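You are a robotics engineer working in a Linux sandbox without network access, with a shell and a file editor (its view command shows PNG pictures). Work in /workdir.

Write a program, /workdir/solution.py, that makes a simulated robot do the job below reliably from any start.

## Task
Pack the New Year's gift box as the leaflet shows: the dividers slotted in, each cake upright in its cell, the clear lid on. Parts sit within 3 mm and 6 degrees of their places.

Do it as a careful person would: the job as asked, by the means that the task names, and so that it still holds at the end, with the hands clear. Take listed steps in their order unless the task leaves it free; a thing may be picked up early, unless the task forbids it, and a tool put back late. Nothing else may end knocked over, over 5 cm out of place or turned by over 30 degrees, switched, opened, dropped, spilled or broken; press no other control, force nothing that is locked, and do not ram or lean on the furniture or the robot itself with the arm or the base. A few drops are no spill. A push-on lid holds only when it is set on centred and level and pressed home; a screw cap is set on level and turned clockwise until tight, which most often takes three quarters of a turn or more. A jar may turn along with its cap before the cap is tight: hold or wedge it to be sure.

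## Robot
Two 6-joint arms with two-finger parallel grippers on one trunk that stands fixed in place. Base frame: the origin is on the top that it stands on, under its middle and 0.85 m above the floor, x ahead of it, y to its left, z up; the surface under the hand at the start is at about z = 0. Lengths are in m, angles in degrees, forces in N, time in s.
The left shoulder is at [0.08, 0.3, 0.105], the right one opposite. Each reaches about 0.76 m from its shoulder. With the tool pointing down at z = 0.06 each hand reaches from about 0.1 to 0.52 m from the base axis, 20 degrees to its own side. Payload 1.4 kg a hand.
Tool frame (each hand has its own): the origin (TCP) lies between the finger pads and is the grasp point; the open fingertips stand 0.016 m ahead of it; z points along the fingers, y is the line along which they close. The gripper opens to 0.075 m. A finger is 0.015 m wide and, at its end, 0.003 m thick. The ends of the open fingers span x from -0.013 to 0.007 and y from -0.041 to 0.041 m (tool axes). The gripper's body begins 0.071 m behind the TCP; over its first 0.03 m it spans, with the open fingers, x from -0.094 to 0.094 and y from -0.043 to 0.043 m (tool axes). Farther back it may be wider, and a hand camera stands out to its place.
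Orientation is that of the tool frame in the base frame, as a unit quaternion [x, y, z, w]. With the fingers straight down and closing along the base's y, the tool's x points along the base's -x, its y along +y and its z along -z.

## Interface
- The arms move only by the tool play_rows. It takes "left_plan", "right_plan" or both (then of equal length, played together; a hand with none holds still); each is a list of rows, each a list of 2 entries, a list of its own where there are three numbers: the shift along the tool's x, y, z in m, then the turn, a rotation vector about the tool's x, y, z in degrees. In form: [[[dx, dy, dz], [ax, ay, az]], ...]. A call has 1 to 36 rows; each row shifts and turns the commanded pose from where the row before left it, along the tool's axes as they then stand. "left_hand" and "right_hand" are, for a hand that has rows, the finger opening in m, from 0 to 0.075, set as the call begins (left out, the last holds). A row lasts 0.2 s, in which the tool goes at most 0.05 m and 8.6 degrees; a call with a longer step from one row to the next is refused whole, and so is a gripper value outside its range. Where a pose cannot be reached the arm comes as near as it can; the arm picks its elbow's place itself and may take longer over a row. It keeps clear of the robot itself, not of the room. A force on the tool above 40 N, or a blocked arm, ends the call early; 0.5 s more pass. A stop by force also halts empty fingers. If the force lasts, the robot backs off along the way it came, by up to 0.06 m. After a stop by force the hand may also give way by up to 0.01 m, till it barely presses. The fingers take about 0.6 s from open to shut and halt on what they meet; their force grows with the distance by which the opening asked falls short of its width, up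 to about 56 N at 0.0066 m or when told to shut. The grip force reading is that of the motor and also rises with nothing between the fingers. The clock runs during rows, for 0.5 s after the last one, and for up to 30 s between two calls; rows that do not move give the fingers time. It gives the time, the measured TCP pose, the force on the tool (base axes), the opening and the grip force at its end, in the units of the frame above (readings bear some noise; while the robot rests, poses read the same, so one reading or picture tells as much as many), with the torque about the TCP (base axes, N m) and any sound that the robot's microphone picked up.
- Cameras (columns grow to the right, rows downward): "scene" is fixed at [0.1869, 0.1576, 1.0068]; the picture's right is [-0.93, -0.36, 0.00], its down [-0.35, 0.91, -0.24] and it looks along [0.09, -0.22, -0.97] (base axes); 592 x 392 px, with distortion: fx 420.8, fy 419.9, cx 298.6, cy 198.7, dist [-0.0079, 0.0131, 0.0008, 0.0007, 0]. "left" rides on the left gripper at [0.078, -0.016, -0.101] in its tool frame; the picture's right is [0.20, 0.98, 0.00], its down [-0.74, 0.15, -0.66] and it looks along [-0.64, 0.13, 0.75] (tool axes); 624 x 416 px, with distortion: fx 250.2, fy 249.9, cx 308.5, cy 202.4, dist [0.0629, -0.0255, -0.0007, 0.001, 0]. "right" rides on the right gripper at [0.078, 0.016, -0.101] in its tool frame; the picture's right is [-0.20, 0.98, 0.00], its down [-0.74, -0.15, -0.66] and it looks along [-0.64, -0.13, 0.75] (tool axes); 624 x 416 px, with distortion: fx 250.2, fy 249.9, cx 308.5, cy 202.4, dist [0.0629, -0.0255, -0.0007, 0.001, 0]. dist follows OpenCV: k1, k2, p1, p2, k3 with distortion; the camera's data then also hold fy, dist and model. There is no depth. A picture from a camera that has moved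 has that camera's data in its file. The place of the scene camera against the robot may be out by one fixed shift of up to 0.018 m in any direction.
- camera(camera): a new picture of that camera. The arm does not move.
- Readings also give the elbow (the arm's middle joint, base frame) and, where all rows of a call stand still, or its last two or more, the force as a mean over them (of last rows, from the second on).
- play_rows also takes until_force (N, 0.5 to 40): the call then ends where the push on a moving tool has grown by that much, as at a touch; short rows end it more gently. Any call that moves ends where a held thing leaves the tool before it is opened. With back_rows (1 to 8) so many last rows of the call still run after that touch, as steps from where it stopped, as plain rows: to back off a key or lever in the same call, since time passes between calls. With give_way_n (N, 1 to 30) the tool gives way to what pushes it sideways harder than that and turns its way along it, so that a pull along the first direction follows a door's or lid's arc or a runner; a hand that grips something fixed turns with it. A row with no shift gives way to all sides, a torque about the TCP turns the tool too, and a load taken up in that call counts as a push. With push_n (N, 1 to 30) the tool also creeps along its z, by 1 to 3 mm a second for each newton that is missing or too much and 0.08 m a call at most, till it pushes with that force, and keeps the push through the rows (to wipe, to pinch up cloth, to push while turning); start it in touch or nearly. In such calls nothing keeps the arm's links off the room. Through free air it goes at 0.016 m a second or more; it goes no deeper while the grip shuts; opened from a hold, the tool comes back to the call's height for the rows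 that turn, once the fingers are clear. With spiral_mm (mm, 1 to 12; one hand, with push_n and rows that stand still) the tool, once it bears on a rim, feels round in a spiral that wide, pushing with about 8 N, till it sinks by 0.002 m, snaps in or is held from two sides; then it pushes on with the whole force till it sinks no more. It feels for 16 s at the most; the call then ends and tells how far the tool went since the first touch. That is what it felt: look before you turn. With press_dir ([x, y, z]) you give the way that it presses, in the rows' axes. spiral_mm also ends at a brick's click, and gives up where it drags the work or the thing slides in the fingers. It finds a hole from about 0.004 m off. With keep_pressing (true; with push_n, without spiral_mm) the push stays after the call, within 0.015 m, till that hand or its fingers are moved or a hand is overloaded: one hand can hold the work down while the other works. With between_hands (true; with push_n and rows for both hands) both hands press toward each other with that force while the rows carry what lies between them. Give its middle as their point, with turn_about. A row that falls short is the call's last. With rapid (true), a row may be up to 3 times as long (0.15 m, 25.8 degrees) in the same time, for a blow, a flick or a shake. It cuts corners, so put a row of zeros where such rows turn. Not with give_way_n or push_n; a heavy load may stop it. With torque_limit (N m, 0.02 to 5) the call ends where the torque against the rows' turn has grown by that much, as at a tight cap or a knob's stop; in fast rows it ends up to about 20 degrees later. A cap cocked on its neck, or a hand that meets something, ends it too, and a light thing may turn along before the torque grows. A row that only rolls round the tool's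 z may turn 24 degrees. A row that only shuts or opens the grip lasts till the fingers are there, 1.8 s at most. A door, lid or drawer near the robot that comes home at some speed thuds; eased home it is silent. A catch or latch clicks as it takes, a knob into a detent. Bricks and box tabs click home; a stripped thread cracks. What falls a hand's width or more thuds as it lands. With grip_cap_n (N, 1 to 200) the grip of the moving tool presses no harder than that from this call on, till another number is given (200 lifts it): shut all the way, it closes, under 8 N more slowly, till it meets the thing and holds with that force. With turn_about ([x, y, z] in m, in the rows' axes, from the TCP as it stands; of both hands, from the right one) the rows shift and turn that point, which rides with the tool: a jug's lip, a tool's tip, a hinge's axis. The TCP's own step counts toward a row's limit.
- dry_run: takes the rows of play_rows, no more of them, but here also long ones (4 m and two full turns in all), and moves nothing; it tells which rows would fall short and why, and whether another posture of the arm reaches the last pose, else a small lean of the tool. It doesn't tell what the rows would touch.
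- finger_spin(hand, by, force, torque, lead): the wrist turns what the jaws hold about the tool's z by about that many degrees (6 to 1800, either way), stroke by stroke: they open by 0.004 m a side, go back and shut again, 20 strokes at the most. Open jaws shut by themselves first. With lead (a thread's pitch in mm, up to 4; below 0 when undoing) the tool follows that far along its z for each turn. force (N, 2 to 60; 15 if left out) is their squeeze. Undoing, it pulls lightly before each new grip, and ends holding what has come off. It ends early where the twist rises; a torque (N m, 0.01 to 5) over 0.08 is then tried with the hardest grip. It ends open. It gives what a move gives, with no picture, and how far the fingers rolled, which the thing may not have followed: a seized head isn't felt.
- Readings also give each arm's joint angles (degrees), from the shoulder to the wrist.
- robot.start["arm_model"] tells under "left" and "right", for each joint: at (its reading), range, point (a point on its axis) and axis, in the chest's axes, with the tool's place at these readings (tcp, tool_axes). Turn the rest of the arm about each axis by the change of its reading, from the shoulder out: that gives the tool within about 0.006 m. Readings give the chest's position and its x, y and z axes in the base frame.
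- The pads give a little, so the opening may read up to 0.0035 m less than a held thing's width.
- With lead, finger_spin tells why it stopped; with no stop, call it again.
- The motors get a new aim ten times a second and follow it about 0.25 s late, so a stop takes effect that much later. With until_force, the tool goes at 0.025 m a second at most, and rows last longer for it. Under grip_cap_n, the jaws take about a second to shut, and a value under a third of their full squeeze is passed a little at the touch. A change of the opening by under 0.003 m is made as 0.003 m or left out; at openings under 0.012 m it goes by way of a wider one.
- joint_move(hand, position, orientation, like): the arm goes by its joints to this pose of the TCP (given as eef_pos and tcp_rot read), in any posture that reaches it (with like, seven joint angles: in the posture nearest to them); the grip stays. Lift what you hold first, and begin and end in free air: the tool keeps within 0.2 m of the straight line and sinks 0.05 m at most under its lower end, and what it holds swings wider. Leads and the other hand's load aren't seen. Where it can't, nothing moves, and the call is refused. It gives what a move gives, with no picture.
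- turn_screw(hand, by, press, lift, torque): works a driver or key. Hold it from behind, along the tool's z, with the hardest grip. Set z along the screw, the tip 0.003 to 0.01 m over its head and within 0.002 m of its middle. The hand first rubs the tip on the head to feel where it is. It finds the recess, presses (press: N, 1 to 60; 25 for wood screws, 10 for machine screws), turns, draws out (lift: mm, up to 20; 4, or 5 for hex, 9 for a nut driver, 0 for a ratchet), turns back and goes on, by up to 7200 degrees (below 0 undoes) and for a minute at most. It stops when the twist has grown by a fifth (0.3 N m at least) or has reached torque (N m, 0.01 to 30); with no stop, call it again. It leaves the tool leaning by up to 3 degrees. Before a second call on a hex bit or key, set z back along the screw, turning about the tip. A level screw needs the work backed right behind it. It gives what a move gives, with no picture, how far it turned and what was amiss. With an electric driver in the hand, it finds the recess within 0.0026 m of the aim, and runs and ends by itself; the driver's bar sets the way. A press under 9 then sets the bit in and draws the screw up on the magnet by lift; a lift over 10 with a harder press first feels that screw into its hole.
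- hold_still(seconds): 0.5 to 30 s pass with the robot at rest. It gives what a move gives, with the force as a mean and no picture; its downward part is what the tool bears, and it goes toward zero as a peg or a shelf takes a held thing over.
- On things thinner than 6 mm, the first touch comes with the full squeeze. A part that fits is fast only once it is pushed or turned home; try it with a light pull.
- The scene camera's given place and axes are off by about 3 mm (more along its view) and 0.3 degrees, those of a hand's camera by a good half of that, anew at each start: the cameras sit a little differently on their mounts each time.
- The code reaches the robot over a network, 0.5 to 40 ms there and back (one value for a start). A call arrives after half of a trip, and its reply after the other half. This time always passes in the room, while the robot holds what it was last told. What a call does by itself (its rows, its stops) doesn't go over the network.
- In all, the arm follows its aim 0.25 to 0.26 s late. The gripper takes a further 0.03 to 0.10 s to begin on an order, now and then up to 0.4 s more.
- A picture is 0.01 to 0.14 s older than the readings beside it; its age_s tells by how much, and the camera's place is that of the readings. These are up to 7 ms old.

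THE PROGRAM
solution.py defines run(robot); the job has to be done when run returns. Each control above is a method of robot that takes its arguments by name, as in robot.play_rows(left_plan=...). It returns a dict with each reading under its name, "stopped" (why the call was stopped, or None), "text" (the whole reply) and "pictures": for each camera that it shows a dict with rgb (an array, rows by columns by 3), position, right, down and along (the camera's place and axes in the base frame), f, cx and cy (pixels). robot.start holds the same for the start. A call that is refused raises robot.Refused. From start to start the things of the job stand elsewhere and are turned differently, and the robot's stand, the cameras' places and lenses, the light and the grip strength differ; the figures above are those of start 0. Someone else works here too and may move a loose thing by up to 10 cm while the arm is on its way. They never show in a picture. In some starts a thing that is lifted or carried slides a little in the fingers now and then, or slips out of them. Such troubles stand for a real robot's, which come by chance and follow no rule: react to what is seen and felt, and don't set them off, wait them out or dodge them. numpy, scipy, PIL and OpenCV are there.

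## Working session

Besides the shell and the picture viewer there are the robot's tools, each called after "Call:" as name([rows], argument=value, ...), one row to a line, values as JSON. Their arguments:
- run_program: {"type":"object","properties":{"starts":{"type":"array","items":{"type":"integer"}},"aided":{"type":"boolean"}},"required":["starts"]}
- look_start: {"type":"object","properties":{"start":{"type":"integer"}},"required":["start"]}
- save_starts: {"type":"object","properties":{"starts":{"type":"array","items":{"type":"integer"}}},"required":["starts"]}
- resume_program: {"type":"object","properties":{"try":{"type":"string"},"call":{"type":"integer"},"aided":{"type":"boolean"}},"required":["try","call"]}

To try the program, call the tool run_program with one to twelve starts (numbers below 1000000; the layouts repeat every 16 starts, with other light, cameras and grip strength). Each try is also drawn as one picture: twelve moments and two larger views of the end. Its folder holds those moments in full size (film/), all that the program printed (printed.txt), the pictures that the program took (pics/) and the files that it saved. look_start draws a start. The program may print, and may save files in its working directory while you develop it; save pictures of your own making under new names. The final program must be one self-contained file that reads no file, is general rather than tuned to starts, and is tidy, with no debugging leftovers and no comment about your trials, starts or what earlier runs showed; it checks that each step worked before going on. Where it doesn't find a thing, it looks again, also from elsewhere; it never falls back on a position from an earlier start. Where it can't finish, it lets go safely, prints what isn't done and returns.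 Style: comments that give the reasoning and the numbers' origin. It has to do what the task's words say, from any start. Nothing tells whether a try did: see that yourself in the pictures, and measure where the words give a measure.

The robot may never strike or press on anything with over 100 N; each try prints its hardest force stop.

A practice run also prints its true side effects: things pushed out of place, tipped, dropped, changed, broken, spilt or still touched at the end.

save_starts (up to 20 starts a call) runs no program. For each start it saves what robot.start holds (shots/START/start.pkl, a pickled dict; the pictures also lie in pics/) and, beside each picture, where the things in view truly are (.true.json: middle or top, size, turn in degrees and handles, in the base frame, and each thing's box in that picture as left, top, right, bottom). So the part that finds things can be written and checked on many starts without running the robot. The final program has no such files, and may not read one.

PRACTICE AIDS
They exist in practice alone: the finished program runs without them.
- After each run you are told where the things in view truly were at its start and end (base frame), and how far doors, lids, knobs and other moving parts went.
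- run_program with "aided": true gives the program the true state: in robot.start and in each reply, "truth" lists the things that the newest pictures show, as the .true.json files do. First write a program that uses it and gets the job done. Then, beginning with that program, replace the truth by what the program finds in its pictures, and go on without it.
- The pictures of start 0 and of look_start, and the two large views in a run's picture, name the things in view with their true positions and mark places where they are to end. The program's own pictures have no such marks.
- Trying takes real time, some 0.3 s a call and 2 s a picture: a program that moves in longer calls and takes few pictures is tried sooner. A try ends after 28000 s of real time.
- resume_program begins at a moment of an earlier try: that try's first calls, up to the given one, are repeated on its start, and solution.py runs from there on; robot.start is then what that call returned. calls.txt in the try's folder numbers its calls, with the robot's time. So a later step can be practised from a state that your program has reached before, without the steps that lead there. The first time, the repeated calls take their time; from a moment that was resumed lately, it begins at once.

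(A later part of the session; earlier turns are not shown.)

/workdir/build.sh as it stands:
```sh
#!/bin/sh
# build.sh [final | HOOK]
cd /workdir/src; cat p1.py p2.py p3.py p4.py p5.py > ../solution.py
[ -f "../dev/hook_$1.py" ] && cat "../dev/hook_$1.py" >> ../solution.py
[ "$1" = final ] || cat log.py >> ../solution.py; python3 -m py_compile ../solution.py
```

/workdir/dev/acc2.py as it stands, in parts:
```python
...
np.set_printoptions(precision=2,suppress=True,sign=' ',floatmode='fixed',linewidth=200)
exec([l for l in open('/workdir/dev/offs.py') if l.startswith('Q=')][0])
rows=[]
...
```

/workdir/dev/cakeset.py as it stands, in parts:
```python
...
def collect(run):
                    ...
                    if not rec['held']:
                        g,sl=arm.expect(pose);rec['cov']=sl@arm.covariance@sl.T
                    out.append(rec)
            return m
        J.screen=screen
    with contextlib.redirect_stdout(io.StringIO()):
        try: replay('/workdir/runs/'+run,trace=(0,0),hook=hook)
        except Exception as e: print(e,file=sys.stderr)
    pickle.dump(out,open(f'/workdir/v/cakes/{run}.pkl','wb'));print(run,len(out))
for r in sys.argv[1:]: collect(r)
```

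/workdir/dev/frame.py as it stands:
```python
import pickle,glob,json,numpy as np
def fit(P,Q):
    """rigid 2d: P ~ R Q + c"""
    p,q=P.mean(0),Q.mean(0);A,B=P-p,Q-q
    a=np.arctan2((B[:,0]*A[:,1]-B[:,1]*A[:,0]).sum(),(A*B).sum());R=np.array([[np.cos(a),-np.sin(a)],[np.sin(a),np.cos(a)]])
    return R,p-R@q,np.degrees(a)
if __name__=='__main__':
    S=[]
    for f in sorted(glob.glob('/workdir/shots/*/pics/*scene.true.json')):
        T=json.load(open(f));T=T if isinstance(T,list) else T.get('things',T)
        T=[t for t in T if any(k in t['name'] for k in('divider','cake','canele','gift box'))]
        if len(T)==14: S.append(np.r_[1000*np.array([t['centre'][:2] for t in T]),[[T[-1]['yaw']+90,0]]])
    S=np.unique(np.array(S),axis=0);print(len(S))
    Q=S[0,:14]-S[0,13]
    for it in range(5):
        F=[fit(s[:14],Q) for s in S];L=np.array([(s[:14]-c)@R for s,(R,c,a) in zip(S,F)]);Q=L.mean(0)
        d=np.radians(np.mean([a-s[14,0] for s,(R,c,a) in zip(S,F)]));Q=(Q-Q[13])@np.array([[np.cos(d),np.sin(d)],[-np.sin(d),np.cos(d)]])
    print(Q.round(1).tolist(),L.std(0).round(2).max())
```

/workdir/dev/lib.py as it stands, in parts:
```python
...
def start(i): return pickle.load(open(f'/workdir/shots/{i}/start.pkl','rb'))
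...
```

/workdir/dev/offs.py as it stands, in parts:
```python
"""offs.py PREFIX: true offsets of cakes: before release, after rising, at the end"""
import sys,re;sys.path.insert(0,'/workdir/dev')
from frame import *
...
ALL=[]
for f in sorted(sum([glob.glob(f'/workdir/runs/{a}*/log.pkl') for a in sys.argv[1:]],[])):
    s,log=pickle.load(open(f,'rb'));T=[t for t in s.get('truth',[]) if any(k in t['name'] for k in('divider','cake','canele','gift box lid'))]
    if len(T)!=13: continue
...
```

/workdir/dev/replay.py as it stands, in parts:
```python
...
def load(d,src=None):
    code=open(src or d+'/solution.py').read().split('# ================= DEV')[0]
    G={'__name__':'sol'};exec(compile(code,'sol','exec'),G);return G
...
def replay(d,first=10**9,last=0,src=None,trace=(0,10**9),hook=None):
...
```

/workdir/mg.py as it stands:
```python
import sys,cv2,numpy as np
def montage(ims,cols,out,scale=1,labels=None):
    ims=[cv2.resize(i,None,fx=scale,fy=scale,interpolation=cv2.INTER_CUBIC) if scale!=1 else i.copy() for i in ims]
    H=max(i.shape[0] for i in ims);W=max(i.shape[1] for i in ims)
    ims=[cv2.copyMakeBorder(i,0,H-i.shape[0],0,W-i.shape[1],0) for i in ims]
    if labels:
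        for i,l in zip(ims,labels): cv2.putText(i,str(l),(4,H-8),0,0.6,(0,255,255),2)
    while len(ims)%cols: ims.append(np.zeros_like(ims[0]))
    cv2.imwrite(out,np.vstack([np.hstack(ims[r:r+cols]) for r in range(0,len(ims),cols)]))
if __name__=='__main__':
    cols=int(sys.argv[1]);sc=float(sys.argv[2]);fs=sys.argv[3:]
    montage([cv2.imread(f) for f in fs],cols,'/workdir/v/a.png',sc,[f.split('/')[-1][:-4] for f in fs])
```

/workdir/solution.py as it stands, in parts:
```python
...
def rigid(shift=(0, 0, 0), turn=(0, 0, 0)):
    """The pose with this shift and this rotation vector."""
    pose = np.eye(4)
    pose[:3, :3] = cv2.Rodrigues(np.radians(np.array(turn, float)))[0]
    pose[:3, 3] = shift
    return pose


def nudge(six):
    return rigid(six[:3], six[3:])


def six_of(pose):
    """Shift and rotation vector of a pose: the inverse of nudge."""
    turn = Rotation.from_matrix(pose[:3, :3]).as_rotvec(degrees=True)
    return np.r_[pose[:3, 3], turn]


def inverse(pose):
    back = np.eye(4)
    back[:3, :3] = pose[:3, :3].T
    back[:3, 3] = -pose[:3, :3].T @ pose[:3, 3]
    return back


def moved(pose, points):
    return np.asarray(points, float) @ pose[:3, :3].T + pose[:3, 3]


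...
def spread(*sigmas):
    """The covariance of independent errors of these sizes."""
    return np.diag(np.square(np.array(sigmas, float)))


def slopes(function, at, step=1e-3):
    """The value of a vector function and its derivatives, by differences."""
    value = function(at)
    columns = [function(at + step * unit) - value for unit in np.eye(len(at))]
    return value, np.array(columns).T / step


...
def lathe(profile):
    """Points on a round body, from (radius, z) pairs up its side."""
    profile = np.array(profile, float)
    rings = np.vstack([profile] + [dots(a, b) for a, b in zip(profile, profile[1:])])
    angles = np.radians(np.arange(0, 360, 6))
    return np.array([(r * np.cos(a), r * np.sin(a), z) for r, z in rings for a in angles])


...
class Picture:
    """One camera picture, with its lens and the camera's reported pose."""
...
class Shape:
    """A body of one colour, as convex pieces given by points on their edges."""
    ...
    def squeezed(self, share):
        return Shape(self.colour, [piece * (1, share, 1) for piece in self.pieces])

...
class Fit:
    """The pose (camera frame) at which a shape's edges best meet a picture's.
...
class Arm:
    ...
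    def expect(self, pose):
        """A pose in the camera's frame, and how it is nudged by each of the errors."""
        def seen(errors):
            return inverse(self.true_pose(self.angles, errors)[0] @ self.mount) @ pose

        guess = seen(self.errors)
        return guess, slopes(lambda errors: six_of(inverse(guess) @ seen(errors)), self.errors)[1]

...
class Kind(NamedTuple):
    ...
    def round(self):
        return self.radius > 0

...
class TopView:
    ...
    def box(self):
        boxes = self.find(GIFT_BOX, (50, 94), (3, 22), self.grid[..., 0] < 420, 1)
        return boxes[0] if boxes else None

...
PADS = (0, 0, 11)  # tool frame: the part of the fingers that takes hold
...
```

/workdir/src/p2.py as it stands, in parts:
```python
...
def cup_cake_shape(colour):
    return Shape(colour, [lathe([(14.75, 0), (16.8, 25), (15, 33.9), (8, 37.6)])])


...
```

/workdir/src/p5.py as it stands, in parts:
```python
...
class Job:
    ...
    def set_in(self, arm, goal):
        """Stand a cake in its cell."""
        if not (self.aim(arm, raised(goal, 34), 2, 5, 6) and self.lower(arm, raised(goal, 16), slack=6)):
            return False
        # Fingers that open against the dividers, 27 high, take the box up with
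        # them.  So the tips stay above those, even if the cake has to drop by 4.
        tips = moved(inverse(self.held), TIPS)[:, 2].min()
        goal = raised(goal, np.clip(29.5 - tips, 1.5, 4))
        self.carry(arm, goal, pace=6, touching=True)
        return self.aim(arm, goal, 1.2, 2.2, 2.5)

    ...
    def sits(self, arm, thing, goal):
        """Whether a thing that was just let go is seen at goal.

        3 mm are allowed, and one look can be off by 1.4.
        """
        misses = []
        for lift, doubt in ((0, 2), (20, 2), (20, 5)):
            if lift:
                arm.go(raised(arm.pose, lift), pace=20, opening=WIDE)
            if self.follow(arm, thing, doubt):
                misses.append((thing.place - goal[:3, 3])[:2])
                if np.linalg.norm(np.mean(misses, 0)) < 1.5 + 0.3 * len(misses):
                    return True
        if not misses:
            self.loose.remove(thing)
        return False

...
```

```bash
cd /workdir && rm -f v/cakes/*; sed -i 's/G\[.Fit.\].__init__=init/G["Fit"].__init__=init/' dev/replay.py; cat > dev/seq.py <<'E'
"""seq.py RUN... : for each cake, the last take look, the last held look and the first sits look"""
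import sys;sys.path.insert(0,'/workdir/dev')
from replay import *
from frame import fit as ffit
import io,contextlib
exec([l for l in open('/workdir/dev/offs.py') if l.startswith('Q=')][0])
def collect(run):
    L=[]
    def hook(G,R,S):
        J=G['Job'];inv=G['inverse']
        P0=G['Picture'].__init__
        def pinit(s,data): P0(s,data);s.data=data
        G['Picture'].__init__=pinit
        sc,h=J.screen,J.sits
        def screen(j,arm,pic,thing,pose):
            m=sc(j,arm,pic,thing,pose)
            if thing.kind.round:
                g,sl=arm.expect(pose);B=inv(j.box.pose)
                L.append(dict(run=run,n=R.n,kind=thing.kind.name,data=pic.data,hidden=pic.hidden.copy(),screen=m,held=thing is j.load,cam=B@arm.camera,tool=B@arm.pose,pose=B@pose,truth=R.truth,
                   mount=arm.mount.copy(),seat=None if j.seat is None else j.seat.copy(),sits=S.get('sits',0),cov=sl@arm.covariance@sl.T,side=arm.side))
            return m
        def sits(j,*a): S['sits']=1;r=h(j,*a);S['sits']=0;return r
        J.screen,J.sits=screen,sits
    with contextlib.redirect_stdout(io.StringIO()): G,R,S,_=replay('/workdir/runs/'+run,trace=(0,0),hook=hook)
    T=[t for t in R.start['truth'] if any(k in t['name'] for k in('divider','cake','canele','gift box lid'))]
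    R,c,a=ffit(1000*np.array([t['centre'][:2] for t in T]),Q);a=np.radians(a-.3);R=np.array([[np.cos(a),-np.sin(a)],[np.sin(a),np.cos(a)]])
    loc=lambda t:(1000*np.array(t['centre'][:2])-c)@R
    b=np.mean([loc(t) for r in L for t in r['truth'] if t['name']=='gift box'],0)
    D=np.array([loc(t) for r in L for t in r['truth'] if 'divider' in t['name']]);D[:,1]-=44*np.round(D[:,1]/44);o=(b+D.mean(0))/2
    for r in L: r['truth']=min([np.r_[loc(t)-o,1000*t['centre'][2]-30] for t in r['truth'] if t['name']==r['kind']] or [np.zeros(3)],key=lambda x:np.linalg.norm(x-r['pose'][:3,3]))
    out=[]
    for i,r in enumerate(L):
        if r['sits'] and L[i-1]['held']:
            k=i-1
            while L[k]['held']: k-=1
            out.append((L[k],L[k+1:i],r))
    pickle.dump(out,open(f'/workdir/v/cakes/{run}.pkl','wb'))
for r in sys.argv[1:]: collect(r)
E
(python3 dev/seq.py 031_start10{5,6,7,8} & python3 dev/seq.py 031_start109 031_start11{0,1,2}; wait)
cat > dev/seq2.py <<'E'
import sys;sys.path.insert(0,'/workdir/dev')
from replay import *
G=load('', '/workdir/solution.py');globals().update({k:G[k] for k in 'Picture Fit Shape lathe inverse spread moved rigid upright slopes six_of nudge PADS yaw_of'.split()})
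D=[x for f in sorted(glob.glob('/workdir/v/cakes/*.pkl')) for x in pickle.load(open(f,'rb'))]
def pic(r):
    if 'pic' not in r: r['pic']=Picture(r['data']);r['pic'].hidden=r['hidden']
    return r['pic']
def stand(r,sh,d=2):
    f=Fit(pic(r),sh,inverse(r['cam'])@r['pose'],r['cov']+spread(d,d,.5,.3,.3,d/3),r['screen']);return moved(r['pose'],f.change[:3]),f.share
BASE={'cup':[(14.75,0),(16.8,25),(15,33.5),(8,37.2)],'canele':[(16.3,0),(14.2,31.3),(12.7,36)]}
def ev(which,prof,sq=.97):
    H,S,SH,LE=[],[],[],[]
    for t,hs,s in D:
        if (t['kind']=='canele')!=(which=='canele'): continue
        col={'g':'green','s':'pink','c':'brown'}[t['kind'][0]];sh=Shape(col,[lathe(prof)]);h=hs[-1]
        if 'base' not in t: t['base']=stand(t,Shape(col,[lathe(BASE[which])]))[0]
        p,share=stand(t,sh);seat=rigid(t['tool'][:3,:3].T@(p-t['base'])*(1,0,1))@h['seat']
        pads=inverse(seat)@rigid(PADS);_,sl=slopes(lambda x:six_of(pads@nudge(x)@inverse(pads)),np.zeros(6))
        f=Fit(pic(h),sh.squeezed(sq) if which=='cup' else sh,inverse(h['mount'])@seat,sl@spread(.8,1,.8,1,1.04,1)@sl.T,h['screen'])
        e=h['cam']@f.pose;fw=-h['tool'][:2,0];fw/=np.linalg.norm(fw);M=np.array([[fw[0],fw[1],0],[-fw[1],fw[0],0],[0,0,1]])
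        H.append(M@(e[:3,3]+19*(e[:3,2]-(0,0,1))-h['truth']));q,s2=stand(s,sh);S.append(M@(q-s['truth']));SH.append((share,f.share,s2))
    print(prof,'held',np.mean(H,0).round(2).tolist(),np.std(H,0).round(2).tolist(),'sits',np.mean(S,0)[:2].round(2).tolist(),np.std(S,0)[:2].round(2).tolist(),np.mean(SH,0).round(2).tolist(),flush=True)
for a in sys.argv[2:]: ev(sys.argv[1],eval(a))
E
(python3 dev/seq2.py cup "BASE['cup']" "[(14.75,0),(16.8,25),(15,33.9),(8,37.6)]" "[(14.6,0),(16.6,25),(14.8,33.5),(8,37.2)]" "[(14.6,.6),(16.6,25),(15,33.9),(8,37.6)]" > /tmp/a & python3 dev/seq2.py canele "BASE['canele']" "[(16.3,0),(14.2,31.8),(12.7,36.5)]" "[(16.1,0),(14,31.3),(12.5,36)]" "[(16.2,.8),(14.1,31.8),(12.7,36.5)]"; wait; cat /tmp/a)
```

```text
[(16.3, 0), (14.2, 31.3), (12.7, 36)] held [0.66, -0.03, -0.46] [0.72, 0.61, 0.66] sits [0.5, -0.17] [0.68, 0.45] [0.89, 0.75, 0.82]
[(16.3, 0), (14.2, 31.8), (12.7, 36.5)] held [0.99, -0.02, -1.08] [0.78, 0.63, 0.69] sits [0.05, -0.18] [0.71, 0.45] [0.87, 0.75, 0.84]
[(16.1, 0), (14, 31.3), (12.5, 36)] held [-0.08, -0.11, 0.11] [0.76, 0.64, 0.62] sits [0.63, -0.25] [0.7, 0.51] [0.89, 0.73, 0.75]
[(16.2, 0.8), (14.1, 31.8), (12.7, 36.5)] held [-0.01, -0.09, -0.56] [0.75, 0.61, 0.63] sits [-0.02, -0.21] [0.73, 0.47] [0.89, 0.75, 0.8]
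[(14.75, 0), (16.8, 25), (15, 33.5), (8, 37.2)] held [0.32, -0.04, 0.46] [0.64, 0.44, 0.72] sits [0.67, -0.13] [0.41, 0.33] [0.96, 0.78, 0.9]
[(14.75, 0), (16.8, 25), (15, 33.9), (8, 37.6)] held [0.65, -0.05, -0.14] [0.63, 0.44, 0.75] sits [0.35, -0.12] [0.42, 0.34] [0.97, 0.78, 0.91]
[(14.6, 0), (16.6, 25), (14.8, 33.5), (8, 37.2)] held [-0.39, -0.03, 1.09] [0.66, 0.4, 0.59] sits [0.65, -0.16] [0.39, 0.34] [0.97, 0.78, 0.89]
[(14.6, 0.6), (16.6, 25), (15, 33.9), (8, 37.6)] held [-0.41, -0.02, 0.53] [0.69, 0.41, 0.67] sits [0.14, -0.12] [0.4, 0.34] [0.96, 0.78, 0.91]
```

```bash
cd /workdir && (python3 dev/seq2.py canele "[(16.2,.8),(14.1,31.7),(12,37)]" "[(16.2,.8),(14.2,31),(13.2,35),(11,37.8)]" "[(16.2,.8),(14.2,32.5),(11,37.8)]" > /tmp/a & python3 dev/seq2.py canele  "[(16.2,.8),(14.1,31.7),(13.3,35.8)]" "[(16.3,1.2),(14.2,31.7),(12.7,36.4)]";python3 dev/seq2.py cup "[(14.7,0.5),(16.7,25),(15,34),(8,37.7)]"; wait; cat /tmp/a)
```

```text
[(16.2, 0.8), (14.1, 31.7), (13.3, 35.8)] held [-0.05, -0.06, -0.39] [0.71, 0.64, 0.73] sits [0.03, -0.18] [0.67, 0.48] [0.86, 0.76, 0.8]
[(16.3, 1.2), (14.2, 31.7), (12.7, 36.4)] held [-0.08, -0.1, -0.47] [0.75, 0.55, 0.64] sits [0.12, -0.18] [0.71, 0.44] [0.89, 0.78, 0.84]
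[(14.7, 0.5), (16.7, 25), (15, 34), (8, 37.7)] held [0.05, -0.03, 0.15] [0.66, 0.42, 0.71] sits [0.16, -0.11] [0.41, 0.34] [0.97, 0.78, 0.91]
[(16.2, 0.8), (14.1, 31.7), (12, 37)] held [-0.11, -0.11, -0.48] [0.74, 0.55, 0.56] sits [0.25, -0.2] [0.84, 0.47] [0.89, 0.75, 0.8]
[(16.2, 0.8), (14.2, 31), (13.2, 35), (11, 37.8)] held [0.12, -0.15, -0.62] [0.68, 0.53, 0.54] sits [0.22, -0.18] [0.97, 0.49] [0.9, 0.76, 0.81]
[(16.2, 0.8), (14.2, 32.5), (11, 37.8)] held [0.15, -0.11, -0.62] [0.69, 0.54, 0.59] sits [0.42, -0.17] [0.9, 0.44] [0.86, 0.77, 0.8]
```

```bash
cd /workdir && sed -i 's/lathe(\[(14.75, 0), (16.8, 25), (15, 33.9), (8, 37.6)\])/lathe([(14.7, 0.5), (16.7, 25), (15, 34), (8, 37.7)])/' src/p2.py && sed -i 's/(16.3, 0), (14.2, 31.8), (12.7, 36.5)/(16.3, 1.2), (14.2, 31.7), (13, 36.1)/' src/p4.py && sed -i 's/self.aim(arm, goal, 1.2, 2.2, 2.5)/self.aim(arm, goal, 1.0, 2.2, 2.5)/; s/< 1.5 + 0.3 \* len(misses)/< 1.5 + 0.2 * len(misses)/' src/p5.py && ./build.sh && grep -n "lathe(\[" solution.py
cat > dev/moves.py <<'E'
"""moves.py PREFIX: things that jumped while standing on the tray, and slides of held things"""
import pickle,glob,sys,numpy as np
for f in sorted(sum([glob.glob(f'/workdir/runs/{a}*/log.pkl') for a in sys.argv[1:]],[])):
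    s,log=pickle.load(open(f,'rb'))
    if not s.get('truth'): continue
    known=[(t['name'],np.array(t['centre'])) for t in s['truth']];out=[]
    for i,(n,k,r) in enumerate(log):
        if isinstance(r,str): continue
        for t in r.get('truth',[]):
            if any(w in t['name'] for w in('divider','cake','canele','box lid')) and t.get('foot_top_z',[1])[0]<.0115:
                c=np.array(t['centre']);d=min([np.linalg.norm((c-p)[:2]) for m,p in known if m==t['name']] or [0])
                if d>.008: known.append((t['name'],c));out.append(f"{i+1}:{t['name'][:7]}{t['centre']} tilt{t.get('tilt')}")
    if out: print(f[14:-8],len(log),*out[:4])
E
python3 dev/moves.py 01 02 03 | cut -c1-200
```

```text
339:    return Shape(colour, [lathe([(14.7, 0.5), (16.7, 25), (15, 34), (8, 37.7)])])
347:        bow = lathe([(13.2, 48.2), (14.5, 61.7), (10.5, 64.3)])[::2]
802:CANELE = cake_kind("canele", Shape("brown", [lathe([(16.3, 1.2), (14.2, 31.7), (13, 36.1)])]), 29.4)
011_start19 237 117:canele[0.333, 0.056, 0.03] tilt0
013_start19 127 13:green t[0.289, 0.038, 0.03] tilt0
016_start7 406 310:canele[0.337, 0.166, 0.03] tilt0
030_start101 482 296:gift bo[0.46, 0.099, 0.044] tilt0
030_start102 450 166:gift bo[0.473, 0.066, 0.044] tilt0
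030_start104 485 370:green t[0.471, 0.048, 0.03] tilt0
031_start108 473 317:strawbe[0.283, 0.101, 0.03] tilt0
031_start112 488 133:green t[0.278, 0.024, 0.03] tilt0
```

Call:
run_program(starts=[113,114,115,116,117,118,119,120,121,122,123,124], aided=true)

```text
start 113: the program ran to its end; ended at 598 s after 497 calls; force stops 0; side effects: none; picture: runs/032_start113/film.png
truly, at the start (base frame, m): long divider middle [0.441, -0.178, 0.025], turned -96.0 degrees; short divider middle [0.409, -0.175, 0.025], turned -96.0 degrees; short divider middle [0.377, -0.171, 0.025], turned -96.0 degrees; short divider middle [0.345, -0.168, 0.025], turned -96.0 degrees; green tea cake middle [0.257, 0.119, 0.03], turned -6.0 degrees; canele middle [0.391, 0.168, 0.03], turned -6.0 degrees; strawberry cake middle [0.487, -0.218, 0.03], turned -6.0 degrees; canele middle [0.327, 0.175, 0.03], turned -6.0 degrees; canele middle [0.384, 0.105, 0.03], turned -6.0 degrees; strawberry cake middle [0.263, 0.181, 0.03], turned -6.0 degrees; canele middle [0.321, 0.112, 0.03], turned -6.0 degrees; green tea cake middle [0.495, -0.139, 0.03], turned -6.0 degrees; gift box lid middle [0.488, 0.058, 0.044], turned -96.0 degrees; shop scale tare button middle [0.418, 0.302, 0.064], slid to -0.0 (shut 0.0, open 0.002); rusk pouch middle [0.311, -0.366, 0.011], turned -98.0 degrees; shop scale middle [0.568, 0.346, 0.21], turned -96.0 degrees
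truly, at the end (base frame, m): long divider middle [0.262, -0.146, 0.03], turned -96.0 degrees; short divider middle [0.257, -0.189, 0.03], turned 174.0 degrees; short divider middle [0.262, -0.146, 0.03], turned 174.0 degrees; short divider middle [0.266, -0.102, 0.03], turned 174.0 degrees; green tea cake middle [0.291, -0.081, 0.035], turned -22.0 degrees; canele middle [0.238, -0.166, 0.035], turned -80.0 degrees; strawberry cake middle [0.281, -0.17, 0.035], turned 15.0 degrees; canele middle [0.246, -0.077, 0.035], turned -46.0 degrees; canele middle [0.277, -0.212, 0.035], turned -35.0 degrees; strawberry cake middle [0.242, -0.122, 0.035], turned -44.0 degrees; canele middle [0.287, -0.125, 0.035], turned -33.0 degrees; green tea cake middle [0.234, -0.208, 0.035], turned -22.0 degrees; gift box lid middle [0.261, -0.144, 0.049], turned -96.0 degrees; rusk pouch middle [0.311, -0.366, 0.011], turned -98.0 degrees; rusk pouch middle [0.299, -0.48, 0.011], turned -93.0 degrees; shop scale tare button middle [0.418, 0.302, 0.064], slid to -0.0 (shut 0.0, open 0.002)
truly, parts that move: shop scale tare button slides from 0 (shut) to 2 (open) mm: -0 at the start, -0 to -0 on the way, -0 at the end

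start 114: the program ran to its end; ended at 588 s after 497 calls; force stops 0; side effects: none; picture: runs/032_start114/film.png
truly, at the start (base frame, m): long divider middle [0.45, -0.169, 0.025], turned -95.0 degrees; short divider middle [0.418, -0.167, 0.025], turned -95.0 degrees; short divider middle [0.387, -0.164, 0.025], turned -95.0 degrees; short divider middle [0.355, -0.161, 0.025], turned -95.0 degrees; green tea cake middle [0.261, 0.124, 0.03], turned -5.0 degrees; canele middle [0.394, 0.176, 0.03], turned -5.0 degrees; strawberry cake middle [0.497, -0.208, 0.03], turned -5.0 degrees; canele middle [0.33, 0.181, 0.03], turned -5.0 degrees; canele middle [0.388, 0.113, 0.03], turned -5.0 degrees; strawberry cake middle [0.266, 0.187, 0.03], turned -5.0 degrees; canele middle [0.325, 0.119, 0.03], turned -5.0 degrees; green tea cake middle [0.504, -0.129, 0.03], turned -5.0 degrees; gift box lid middle [0.493, 0.068, 0.044], turned -95.0 degrees; shop scale tare button middle [0.419, 0.31, 0.064], slid to -0.0 (shut 0.0, open 0.002); rusk pouch middle [0.325, -0.359, 0.011], turned -97.0 degrees; shop scale middle [0.567, 0.358, 0.21], turned -95.0 degrees
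truly, at the end (base frame, m): long divider middle [0.271, -0.14, 0.03], turned -95.0 degrees; short divider middle [0.267, -0.184, 0.03], turned 175.0 degrees; short divider middle [0.271, -0.14, 0.03], turned 175.0 degrees; short divider middle [0.275, -0.096, 0.03], turned 175.0 degrees; green tea cake middle [0.299, -0.075, 0.035], turned -20.0 degrees; canele middle [0.247, -0.159, 0.035], turned -78.0 degrees; strawberry cake middle [0.292, -0.163, 0.035], turned 14.0 degrees; canele middle [0.256, -0.071, 0.035], turned -42.0 degrees; canele middle [0.288, -0.207, 0.035], turned -35.0 degrees; strawberry cake middle [0.251, -0.116, 0.035], turned -41.0 degrees; canele middle [0.294, -0.119, 0.035], turned -31.0 degrees; green tea cake middle [0.243, -0.204, 0.035], turned -23.0 degrees; gift box lid middle [0.27, -0.138, 0.049], turned -95.0 degrees; rusk pouch middle [0.325, -0.359, 0.011], turned -97.0 degrees; rusk pouch middle [0.315, -0.474, 0.011], turned -92.0 degrees; shop scale tare button middle [0.419, 0.31, 0.064], slid to -0.0 (shut 0.0, open 0.002)
truly, parts that move: shop scale tare button slides from 0 (shut) to 2 (open) mm: -0 at the start, -0 to -0 on the way, -0 at the end
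338 lost 8

start 115: the program ran to its end; ended at 612 s after 520 calls; force stops 0; side effects: none; picture: runs/032_start115/film.png
truly, at the start (base frame, m): long divider middle [0.449, -0.171, 0.025], turned -95.0 degrees; short divider middle [0.417, -0.168, 0.025], turned -95.0 degrees; short divider middle [0.385, -0.165, 0.025], turned -95.0 degrees; short divider middle [0.353, -0.163, 0.025], turned -95.0 degrees; green tea cake middle [0.259, 0.123, 0.03], turned -5.0 degrees; canele middle [0.392, 0.174, 0.03], turned -5.0 degrees; strawberry cake middle [0.495, -0.21, 0.03], turned -5.0 degrees; canele middle [0.328, 0.18, 0.03], turned -5.0 degrees; canele middle [0.387, 0.111, 0.03], turned -5.0 degrees; strawberry cake middle [0.265, 0.185, 0.03], turned -5.0 degrees; canele middle [0.323, 0.117, 0.03], turned -5.0 degrees; green tea cake middle [0.502, -0.13, 0.03], turned -5.0 degrees; gift box lid middle [0.491, 0.066, 0.044], turned -95.0 degrees; shop scale tare button middle [0.417, 0.309, 0.064], slid to -0.0 (shut 0.0, open 0.002); rusk pouch middle [0.323, -0.361, 0.011], turned -97.0 degrees; shop scale middle [0.565, 0.356, 0.21], turned -95.0 degrees
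truly, at the end (base frame, m): long divider middle [0.269, -0.142, 0.03], turned -95.0 degrees; short divider middle [0.265, -0.185, 0.03], turned 175.0 degrees; short divider middle [0.269, -0.142, 0.03], turned 175.0 degrees; short divider middle [0.273, -0.098, 0.03], turned 175.0 degrees; green tea cake middle [0.297, -0.077, 0.035], turned -28.0 degrees; canele middle [0.248, -0.161, 0.035], turned -76.0 degrees; strawberry cake middle [0.29, -0.165, 0.035], turned 13.0 degrees; canele middle [0.253, -0.072, 0.035], turned -44.0 degrees; canele middle [0.286, -0.209, 0.035], turned -36.0 degrees; strawberry cake middle [0.25, -0.118, 0.035], turned -40.0 degrees; canele middle [0.292, -0.122, 0.035], turned -26.0 degrees; green tea cake middle [0.242, -0.205, 0.035], turned -25.0 degrees; gift box lid middle [0.27, -0.141, 0.049], turned -95.0 degrees; rusk pouch middle [0.323, -0.361, 0.011], turned -97.0 degrees; rusk pouch middle [0.313, -0.475, 0.011], turned -92.0 degrees; shop scale tare button middle [0.417, 0.309, 0.064], slid to -0.0 (shut 0.0, open 0.002)
truly, parts that move: shop scale tare button slides from 0 (shut) to 2 (open) mm: -0 at the start, -0 to -0 on the way, -0 at the end

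start 116: the program ran to its end; ended at 614 s after 518 calls; force stops 0; side effects: none; picture: runs/032_start116/film.png
truly, at the start (base frame, m): long divider middle [0.476, -0.107, 0.025], turned -87.0 degrees; short divider middle [0.444, -0.108, 0.025], turned -87.0 degrees; short divider middle [0.412, -0.11, 0.025], turned -87.0 degrees; short divider middle [0.38, -0.112, 0.025], turned -87.0 degrees; green tea cake middle [0.247, 0.157, 0.03], turned 3.0 degrees; canele middle [0.371, 0.227, 0.03], turned 3.0 degrees; strawberry cake middle [0.528, -0.139, 0.03], turned 3.0 degrees; canele middle [0.307, 0.223, 0.03], turned 3.0 degrees; canele middle [0.375, 0.164, 0.03], turned 3.0 degrees; strawberry cake middle [0.243, 0.22, 0.03], turned 3.0 degrees; canele middle [0.311, 0.161, 0.03], turned 3.0 degrees; green tea cake middle [0.523, -0.059, 0.03], turned 3.0 degrees; gift box lid middle [0.484, 0.134, 0.044], turned -87.0 degrees; shop scale tare button middle [0.377, 0.364, 0.064], slid to -0.0 (shut 0.0, open 0.002); rusk pouch middle [0.378, -0.313, 0.011], turned -89.0 degrees; rusk pouch middle [0.384, -0.427, 0.011], turned -84.0 degrees
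truly, at the end (base frame, m): long divider middle [0.295, -0.103, 0.03], turned -87.0 degrees; short divider middle [0.297, -0.147, 0.03], turned -177.0 degrees; short divider middle [0.295, -0.103, 0.03], turned -177.0 degrees; short divider middle [0.293, -0.059, 0.03], turned -177.0 degrees; green tea cake middle [0.313, -0.036, 0.035], turned -12.0 degrees; canele middle [0.275, -0.126, 0.035], turned -72.0 degrees; strawberry cake middle [0.318, -0.124, 0.035], turned 18.0 degrees; canele middle [0.269, -0.037, 0.035], turned -38.0 degrees; canele middle [0.32, -0.168, 0.035], turned -34.0 degrees; strawberry cake middle [0.272, -0.082, 0.035], turned -9.0 degrees; canele middle [0.316, -0.08, 0.035], turned -24.0 degrees; green tea cake middle [0.277, -0.169, 0.035], turned 6.0 degrees; gift box lid middle [0.296, -0.103, 0.049], turned -87.0 degrees; shop scale tare button middle [0.377, 0.364, 0.064], slid to -0.0 (shut 0.0, open 0.002); rusk pouch middle [0.378, -0.313, 0.011], turned -89.0 degrees; rusk pouch middle [0.384, -0.427, 0.011], turned -84.0 degrees
truly, parts that move: shop scale tare button slides from 0 (shut) to 2 (open) mm: -0 at the start, -0 to -0 on the way, -0 at the end

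start 117: the program ran to its end; ended at 661 s after 550 calls; force stops 0; side effects: none; picture: runs/032_start117/film.png
truly, at the start (base frame, m): long divider middle [0.477, -0.09, 0.025], turned -86.0 degrees; short divider middle [0.445, -0.092, 0.025], turned -86.0 degrees; short divider middle [0.413, -0.095, 0.025], turned -86.0 degrees; short divider middle [0.381, -0.097, 0.025], turned -86.0 degrees; green tea cake middle [0.244, 0.17, 0.03], turned 4.0 degrees; canele middle [0.367, 0.242, 0.03], turned 4.0 degrees; strawberry cake middle [0.529, -0.122, 0.03], turned 4.0 degrees; canele middle [0.303, 0.237, 0.03], turned 4.0 degrees; canele middle [0.372, 0.179, 0.03], turned 4.0 degrees; strawberry cake middle [0.239, 0.233, 0.03], turned 4.0 degrees; canele middle [0.308, 0.175, 0.03], turned 4.0 degrees; green tea cake middle [0.523, -0.042, 0.03], turned 4.0 degrees; gift box lid middle [0.482, 0.151, 0.044], turned -86.0 degrees; shop scale tare button middle [0.371, 0.379, 0.064], slid to -0.0 (shut 0.0, open 0.002); rusk pouch middle [0.382, -0.297, 0.011], turned -88.0 degrees; rusk pouch middle [0.39, -0.412, 0.011], turned -83.0 degrees
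truly, at the end (base frame, m): long divider middle [0.295, -0.089, 0.03], turned -86.0 degrees; short divider middle [0.298, -0.133, 0.03], turned 4.0 degrees; short divider middle [0.295, -0.089, 0.03], turned -176.0 degrees; short divider middle [0.292, -0.045, 0.03], turned -176.0 degrees; green tea cake middle [0.313, -0.02, 0.035], turned -14.0 degrees; canele middle [0.277, -0.112, 0.035], turned -74.0 degrees; strawberry cake middle [0.319, -0.108, 0.035], turned 20.0 degrees; canele middle [0.269, -0.025, 0.035], turned -40.0 degrees; canele middle [0.321, -0.153, 0.035], turned -36.0 degrees; strawberry cake middle [0.271, -0.068, 0.035], turned -67.0 degrees; canele middle [0.314, -0.064, 0.035], turned -26.0 degrees; green tea cake middle [0.278, -0.156, 0.035], turned 17.0 degrees; gift box lid middle [0.296, -0.088, 0.049], turned -86.0 degrees; rusk pouch middle [0.39, -0.412, 0.011], turned -83.0 degrees; rusk pouch middle [0.382, -0.297, 0.011], turned -88.0 degrees; shop scale middle [0.51, 0.449, 0.21], turned -86.0 degrees
truly, parts that move: shop scale tare button slides from 0 (shut) to 2 (open) mm: -0 at the start, -0 to -0 on the way, -0 at the end
365 lost 9
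460 take no 11

start 118: the program ran to its end; ended at 595 s after 482 calls; force stops 0; side effects: none; picture: runs/032_start118/film.png
truly, at the start (base frame, m): long divider middle [0.439, -0.192, 0.025], turned -98.0 degrees; short divider middle [0.408, -0.187, 0.025], turned -98.0 degrees; short divider middle [0.376, -0.183, 0.025], turned -98.0 degrees; short divider middle [0.344, -0.179, 0.025], turned -98.0 degrees; green tea cake middle [0.264, 0.11, 0.03], turned -8.0 degrees; canele middle [0.399, 0.156, 0.03], turned -8.0 degrees; strawberry cake middle [0.484, -0.233, 0.03], turned -8.0 degrees; canele middle [0.336, 0.164, 0.03], turned -8.0 degrees; canele middle [0.391, 0.093, 0.03], turned -8.0 degrees; strawberry cake middle [0.272, 0.173, 0.03], turned -8.0 degrees; canele middle [0.327, 0.102, 0.03], turned -8.0 degrees; green tea cake middle [0.495, -0.154, 0.03], turned -8.0 degrees; gift box lid middle [0.493, 0.043, 0.044], turned -98.0 degrees; shop scale tare button middle [0.43, 0.289, 0.064], slid to -0.0 (shut 0.0, open 0.002); rusk pouch middle [0.305, -0.376, 0.011], turned -100.0 degrees; shop scale middle [0.581, 0.329, 0.21], turned -98.0 degrees
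truly, at the end (base frame, m): long divider middle [0.262, -0.154, 0.03], turned -98.0 degrees; short divider middle [0.255, -0.198, 0.03], turned 172.0 degrees; short divider middle [0.261, -0.154, 0.03], turned 173.0 degrees; short divider middle [0.268, -0.111, 0.03], turned 172.0 degrees; green tea cake middle [0.232, -0.216, 0.035], turned -70.0 degrees; canele middle [0.238, -0.173, 0.035], turned -79.0 degrees; strawberry cake middle [0.279, -0.179, 0.035], turned 13.0 degrees; canele middle [0.248, -0.085, 0.035], turned -46.0 degrees; canele middle [0.275, -0.222, 0.035], turned -38.0 degrees; strawberry cake middle [0.243, -0.129, 0.035], turned -31.0 degrees; canele middle [0.286, -0.135, 0.035], turned -26.0 degrees; green tea cake middle [0.293, -0.092, 0.035], turned 16.0 degrees; gift box lid middle [0.261, -0.155, 0.049], turned -98.0 degrees; rusk pouch middle [0.305, -0.376, 0.011], turned -100.0 degrees; rusk pouch middle [0.289, -0.489, 0.011], turned -95.0 degrees; shop scale tare button middle [0.43, 0.289, 0.064], slid to -0.0 (shut 0.0, open 0.002)
truly, parts that move: shop scale tare button slides from 0 (shut) to 2 (open) mm: -0 at the start, -0 to -0 on the way, -0 at the end

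start 119: the program ran to its end; ended at 595 s after 480 calls; force stops 0; side effects: none; picture: runs/032_start119/film.png
truly, at the start (base frame, m): long divider middle [0.447, -0.179, 0.025], turned -98.0 degrees; short divider middle [0.416, -0.175, 0.025], turned -98.0 degrees; short divider middle [0.384, -0.17, 0.025], turned -98.0 degrees; short divider middle [0.352, -0.166, 0.025], turned -98.0 degrees; green tea cake middle [0.272, 0.123, 0.03], turned -8.0 degrees; canele middle [0.408, 0.169, 0.03], turned -8.0 degrees; strawberry cake middle [0.492, -0.22, 0.03], turned -8.0 degrees; canele middle [0.344, 0.177, 0.03], turned -8.0 degrees; canele middle [0.399, 0.106, 0.03], turned -8.0 degrees; strawberry cake middle [0.281, 0.186, 0.03], turned -8.0 degrees; canele middle [0.336, 0.115, 0.03], turned -8.0 degrees; green tea cake middle [0.503, -0.141, 0.03], turned -8.0 degrees; gift box lid middle [0.501, 0.056, 0.044], turned -98.0 degrees; shop scale tare button middle [0.439, 0.301, 0.064], slid to -0.0 (shut 0.0, open 0.002); rusk pouch middle [0.313, -0.363, 0.011], turned -100.0 degrees; shop scale middle [0.59, 0.342, 0.21], turned -98.0 degrees
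truly, at the end (base frame, m): long divider middle [0.27, -0.141, 0.03], turned -98.0 degrees; short divider middle [0.264, -0.185, 0.03], turned 172.0 degrees; short divider middle [0.269, -0.141, 0.03], turned 172.0 degrees; short divider middle [0.275, -0.098, 0.03], turned 172.0 degrees; green tea cake middle [0.239, -0.204, 0.035], turned -69.0 degrees; canele middle [0.245, -0.16, 0.035], turned -80.0 degrees; strawberry cake middle [0.289, -0.166, 0.035], turned 14.0 degrees; canele middle [0.257, -0.071, 0.035], turned -46.0 degrees; canele middle [0.283, -0.208, 0.035], turned -37.0 degrees; strawberry cake middle [0.251, -0.117, 0.035], turned -45.0 degrees; canele middle [0.295, -0.122, 0.035], turned -28.0 degrees; green tea cake middle [0.3, -0.078, 0.035], turned 16.0 degrees; gift box lid middle [0.27, -0.14, 0.049], turned -98.0 degrees; rusk pouch middle [0.313, -0.363, 0.011], turned -100.0 degrees; rusk pouch middle [0.297, -0.476, 0.011], turned -95.0 degrees; shop scale tare button middle [0.439, 0.301, 0.064], slid to -0.0 (shut 0.0, open 0.002)
truly, parts that move: shop scale tare button slides from 0 (shut) to 2 (open) mm: -0 at the start, -0 to -0 on the way, -0 at the end

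start 120: the program ran to its end; ended at 582 s after 463 calls; force stops 0; side effects: none; picture: runs/032_start120/film.png
truly, at the start (base frame, m): long divider middle [0.48, -0.06, 0.025], turned -83.0 degrees; short divider middle [0.448, -0.064, 0.025], turned -83.0 degrees; short divider middle [0.417, -0.068, 0.025], turned -83.0 degrees; short divider middle [0.385, -0.072, 0.025], turned -83.0 degrees; green tea cake middle [0.234, 0.188, 0.03], turned 7.0 degrees; canele middle [0.354, 0.266, 0.03], turned 7.0 degrees; strawberry cake middle [0.534, -0.089, 0.03], turned 7.0 degrees; canele middle [0.29, 0.258, 0.03], turned 7.0 degrees; canele middle [0.361, 0.203, 0.03], turned 7.0 degrees; strawberry cake middle [0.226, 0.25, 0.03], turned 7.0 degrees; canele middle [0.298, 0.196, 0.03], turned 7.0 degrees; green tea cake middle [0.524, -0.009, 0.03], turned 7.0 degrees; gift box lid middle [0.473, 0.181, 0.044], turned -83.0 degrees; rusk pouch middle [0.396, -0.272, 0.011], turned -85.0 degrees; shop scale tare button middle [0.35, 0.403, 0.064], slid to -0.0 (shut 0.0, open 0.002); rusk pouch middle [0.41, -0.386, 0.011], turned -80.0 degrees
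truly, at the end (base frame, m): long divider middle [0.299, -0.068, 0.03], turned -83.0 degrees; short divider middle [0.304, -0.111, 0.03], turned 7.0 degrees; short divider middle [0.299, -0.068, 0.03], turned -173.0 degrees; short divider middle [0.293, -0.024, 0.03], turned -173.0 degrees; green tea cake middle [0.313, 0.001, 0.035], turned -13.0 degrees; canele middle [0.28, -0.093, 0.035], turned -51.0 degrees; strawberry cake middle [0.324, -0.087, 0.035], turned 23.0 degrees; canele middle [0.27, -0.004, 0.035], turned -42.0 degrees; canele middle [0.329, -0.131, 0.035], turned -36.0 degrees; strawberry cake middle [0.274, -0.048, 0.035], turned 10.0 degrees; canele middle [0.318, -0.043, 0.035], turned -26.0 degrees; green tea cake middle [0.285, -0.135, 0.035], turned 12.0 degrees; gift box lid middle [0.299, -0.067, 0.049], turned -83.0 degrees; rusk pouch middle [0.41, -0.386, 0.011], turned -80.0 degrees; rusk pouch middle [0.396, -0.272, 0.011], turned -85.0 degrees; shop scale middle [0.485, 0.48, 0.21], turned -83.0 degrees
truly, parts that move: shop scale tare button slides from 0 (shut) to 2 (open) mm: -0 at the start, -0 to -0 on the way, -0 at the end

start 121: the program ran to its end; ended at 575 s after 453 calls; force stops 0; side effects: none; picture: runs/032_start121/film.png
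truly, at the start (base frame, m): long divider middle [0.478, -0.089, 0.025], turned -85.0 degrees; short divider middle [0.446, -0.092, 0.025], turned -85.0 degrees; short divider middle [0.414, -0.094, 0.025], turned -85.0 degrees; short divider middle [0.382, -0.097, 0.025], turned -85.0 degrees; green tea cake middle [0.241, 0.168, 0.03], turned 5.0 degrees; canele middle [0.364, 0.242, 0.03], turned 5.0 degrees; strawberry cake middle [0.53, -0.12, 0.03], turned 5.0 degrees; canele middle [0.3, 0.236, 0.03], turned 5.0 degrees; canele middle [0.369, 0.179, 0.03], turned 5.0 degrees; strawberry cake middle [0.236, 0.231, 0.03], turned 5.0 degrees; canele middle [0.305, 0.173, 0.03], turned 5.0 degrees; green tea cake middle [0.524, -0.04, 0.03], turned 5.0 degrees; gift box lid middle [0.48, 0.152, 0.044], turned -85.0 degrees; shop scale tare button middle [0.366, 0.378, 0.064], slid to -0.0 (shut 0.0, open 0.002); rusk pouch middle [0.386, -0.298, 0.011], turned -87.0 degrees; rusk pouch middle [0.395, -0.412, 0.011], turned -82.0 degrees
truly, at the end (base frame, m): long divider middle [0.297, -0.091, 0.03], turned -85.0 degrees; short divider middle [0.3, -0.134, 0.03], turned -175.0 degrees; short divider middle [0.297, -0.091, 0.03], turned -175.0 degrees; short divider middle [0.292, -0.047, 0.03], turned -175.0 degrees; green tea cake middle [0.313, -0.022, 0.035], turned -12.0 degrees; canele middle [0.276, -0.114, 0.035], turned -74.0 degrees; strawberry cake middle [0.32, -0.11, 0.035], turned 22.0 degrees; canele middle [0.269, -0.027, 0.035], turned -40.0 degrees; canele middle [0.323, -0.154, 0.035], turned -23.0 degrees; strawberry cake middle [0.272, -0.07, 0.035], turned -61.0 degrees; canele middle [0.315, -0.066, 0.035], turned -24.0 degrees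; green tea cake middle [0.281, -0.157, 0.035], turned 10.0 degrees; gift box lid middle [0.296, -0.091, 0.049], turned -85.0 degrees; rusk pouch middle [0.395, -0.412, 0.011], turned -82.0 degrees; rusk pouch middle [0.386, -0.298, 0.011], turned -87.0 degrees; shop scale middle [0.504, 0.45, 0.21], turned -85.0 degrees
truly, parts that move: shop scale tare button slides from 0 (shut) to 2 (open) mm: -0 at the start, -0 to -0 on the way, -0 at the end

start 122: the program ran to its end; ended at 632 s after 534 calls; force stops 0; side effects: none; picture: runs/032_start122/film.png
truly, at the start (base frame, m): long divider middle [0.473, -0.108, 0.025], turned -87.0 degrees; short divider middle [0.441, -0.11, 0.025], turned -87.0 degrees; short divider middle [0.409, -0.111, 0.025], turned -87.0 degrees; short divider middle [0.377, -0.113, 0.025], turned -87.0 degrees; green tea cake middle [0.243, 0.156, 0.03], turned 3.0 degrees; canele middle [0.368, 0.226, 0.03], turned 3.0 degrees; strawberry cake middle [0.525, -0.14, 0.03], turned 3.0 degrees; canele middle [0.304, 0.222, 0.03], turned 3.0 degrees; canele middle [0.371, 0.163, 0.03], turned 3.0 degrees; strawberry cake middle [0.24, 0.219, 0.03], turned 3.0 degrees; canele middle [0.307, 0.159, 0.03], turned 3.0 degrees; green tea cake middle [0.52, -0.06, 0.03], turned 3.0 degrees; gift box lid middle [0.481, 0.133, 0.044], turned -87.0 degrees; shop scale tare button middle [0.373, 0.362, 0.064], slid to -0.0 (shut 0.0, open 0.002); rusk pouch middle [0.375, -0.314, 0.011], turned -89.0 degrees; rusk pouch middle [0.382, -0.428, 0.011], turned -84.0 degrees
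truly, at the end (base frame, m): long divider middle [0.291, -0.104, 0.03], turned -87.0 degrees; short divider middle [0.294, -0.148, 0.03], turned -177.0 degrees; short divider middle [0.291, -0.104, 0.03], turned -176.0 degrees; short divider middle [0.288, -0.06, 0.03], turned -177.0 degrees; green tea cake middle [0.309, -0.036, 0.035], turned -12.0 degrees; canele middle [0.27, -0.128, 0.035], turned -73.0 degrees; strawberry cake middle [0.314, -0.125, 0.035], turned 18.0 degrees; canele middle [0.266, -0.041, 0.035], turned -39.0 degrees; canele middle [0.317, -0.169, 0.035], turned -35.0 degrees; strawberry cake middle [0.267, -0.082, 0.035], turned -9.0 degrees; canele middle [0.312, -0.081, 0.035], turned -23.0 degrees; green tea cake middle [0.275, -0.171, 0.035], turned 7.0 degrees; gift box lid middle [0.291, -0.105, 0.049], turned -86.0 degrees; shop scale tare button middle [0.373, 0.362, 0.064], slid to -0.0 (shut 0.0, open 0.002); rusk pouch middle [0.375, -0.314, 0.011], turned -89.0 degrees; rusk pouch middle [0.382, -0.428, 0.011], turned -84.0 degrees
truly, parts that move: shop scale tare button slides from 0 (shut) to 2 (open) mm: -0 at the start, -0 to -0 on the way, -0 at the end
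29 slot_in no 0
41 slot_in no 0

start 123: the program ran to its end; ended at 631 s after 512 calls; force stops 0; side effects: none; picture: runs/032_start123/film.png
truly, at the start (base frame, m): long divider middle [0.47, -0.089, 0.025], turned -87.0 degrees; short divider middle [0.438, -0.091, 0.025], turned -87.0 degrees; short divider middle [0.406, -0.093, 0.025], turned -87.0 degrees; short divider middle [0.374, -0.095, 0.025], turned -87.0 degrees; green tea cake middle [0.24, 0.173, 0.03], turned 3.0 degrees; canele middle [0.364, 0.244, 0.03], turned 3.0 degrees; strawberry cake middle [0.522, -0.121, 0.03], turned 3.0 degrees; canele middle [0.3, 0.24, 0.03], turned 3.0 degrees; canele middle [0.368, 0.181, 0.03], turned 3.0 degrees; strawberry cake middle [0.236, 0.236, 0.03], turned 3.0 degrees; canele middle [0.304, 0.177, 0.03], turned 3.0 degrees; green tea cake middle [0.517, -0.042, 0.03], turned 3.0 degrees; gift box lid middle [0.478, 0.151, 0.044], turned -87.0 degrees; shop scale tare button middle [0.369, 0.38, 0.064], slid to -0.0 (shut 0.0, open 0.002); rusk pouch middle [0.373, -0.296, 0.011], turned -89.0 degrees; rusk pouch middle [0.38, -0.41, 0.011], turned -84.0 degrees
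truly, at the end (base frame, m): long divider middle [0.29, -0.086, 0.03], turned -87.0 degrees; short divider middle [0.292, -0.13, 0.03], turned -177.0 degrees; short divider middle [0.29, -0.086, 0.03], turned -177.0 degrees; short divider middle [0.287, -0.042, 0.03], turned -177.0 degrees; green tea cake middle [0.307, -0.019, 0.035], turned -12.0 degrees; canele middle [0.269, -0.108, 0.035], turned -75.0 degrees; strawberry cake middle [0.313, -0.107, 0.035], turned 20.0 degrees; canele middle [0.263, -0.023, 0.035], turned -41.0 degrees; canele middle [0.316, -0.151, 0.035], turned -35.0 degrees; strawberry cake middle [0.267, -0.065, 0.035], turned -60.0 degrees; canele middle [0.31, -0.062, 0.035], turned -25.0 degrees; green tea cake middle [0.271, -0.153, 0.035], turned 8.0 degrees; gift box lid middle [0.288, -0.085, 0.049], turned -87.0 degrees; shop scale tare button middle [0.369, 0.38, 0.064], slid to -0.0 (shut 0.0, open 0.002); rusk pouch middle [0.373, -0.296, 0.011], turned -89.0 degrees; rusk pouch middle [0.38, -0.41, 0.011], turned -84.0 degrees
truly, parts that move: shop scale tare button slides from 0 (shut) to 2 (open) mm: -0 at the start, -0 to -0 on the way, -0 at the end
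31 slot_in no 0
443 sits no 11

start 124: the program ran to its end; ended at 610 s after 503 calls; force stops 0; side effects: none; picture: runs/032_start124/film.png
truly, at the start (base frame, m): long divider middle [0.439, -0.189, 0.025], turned -97.0 degrees; short divider middle [0.407, -0.185, 0.025], turned -97.0 degrees; short divider middle [0.375, -0.181, 0.025], turned -97.0 degrees; short divider middle [0.344, -0.177, 0.025], turned -97.0 degrees; green tea cake middle [0.262, 0.112, 0.03], turned -7.0 degrees; canele middle [0.397, 0.158, 0.03], turned -7.0 degrees; strawberry cake middle [0.484, -0.23, 0.03], turned -7.0 degrees; canele middle [0.334, 0.166, 0.03], turned -7.0 degrees; canele middle [0.389, 0.096, 0.03], turned -7.0 degrees; strawberry cake middle [0.27, 0.175, 0.03], turned -7.0 degrees; canele middle [0.326, 0.104, 0.03], turned -7.0 degrees; green tea cake middle [0.494, -0.151, 0.03], turned -7.0 degrees; gift box lid middle [0.492, 0.046, 0.044], turned -97.0 degrees; shop scale tare button middle [0.428, 0.291, 0.064], slid to -0.0 (shut 0.0, open 0.002); rusk pouch middle [0.305, -0.374, 0.011], turned -99.0 degrees; shop scale middle [0.578, 0.332, 0.21], turned -97.0 degrees
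truly, at the end (base frame, m): long divider middle [0.262, -0.152, 0.03], turned -97.0 degrees; short divider middle [0.256, -0.196, 0.03], turned 173.0 degrees; short divider middle [0.261, -0.152, 0.03], turned 173.0 degrees; short divider middle [0.267, -0.108, 0.03], turned 172.0 degrees; green tea cake middle [0.292, -0.088, 0.035], turned -25.0 degrees; canele middle [0.238, -0.171, 0.035], turned -79.0 degrees; strawberry cake middle [0.281, -0.177, 0.035], turned 12.0 degrees; canele middle [0.25, -0.083, 0.035], turned -46.0 degrees; canele middle [0.275, -0.22, 0.035], turned -35.0 degrees; strawberry cake middle [0.243, -0.126, 0.035], turned -71.0 degrees; canele middle [0.284, -0.133, 0.035], turned -27.0 degrees; green tea cake middle [0.232, -0.215, 0.035], turned -24.0 degrees; gift box lid middle [0.263, -0.152, 0.049], turned -97.0 degrees; rusk pouch middle [0.305, -0.374, 0.011], turned -99.0 degrees; rusk pouch middle [0.29, -0.487, 0.011], turned -94.0 degrees; shop scale tare button middle [0.428, 0.291, 0.064], slid to -0.0 (shut 0.0, open 0.002)
truly, parts that move: shop scale tare button slides from 0 (shut) to 2 (open) mm: -0 at the start, -0 to -0 on the way, -0 at the end
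123 slot_in no 3
146 slot_in no 3
```

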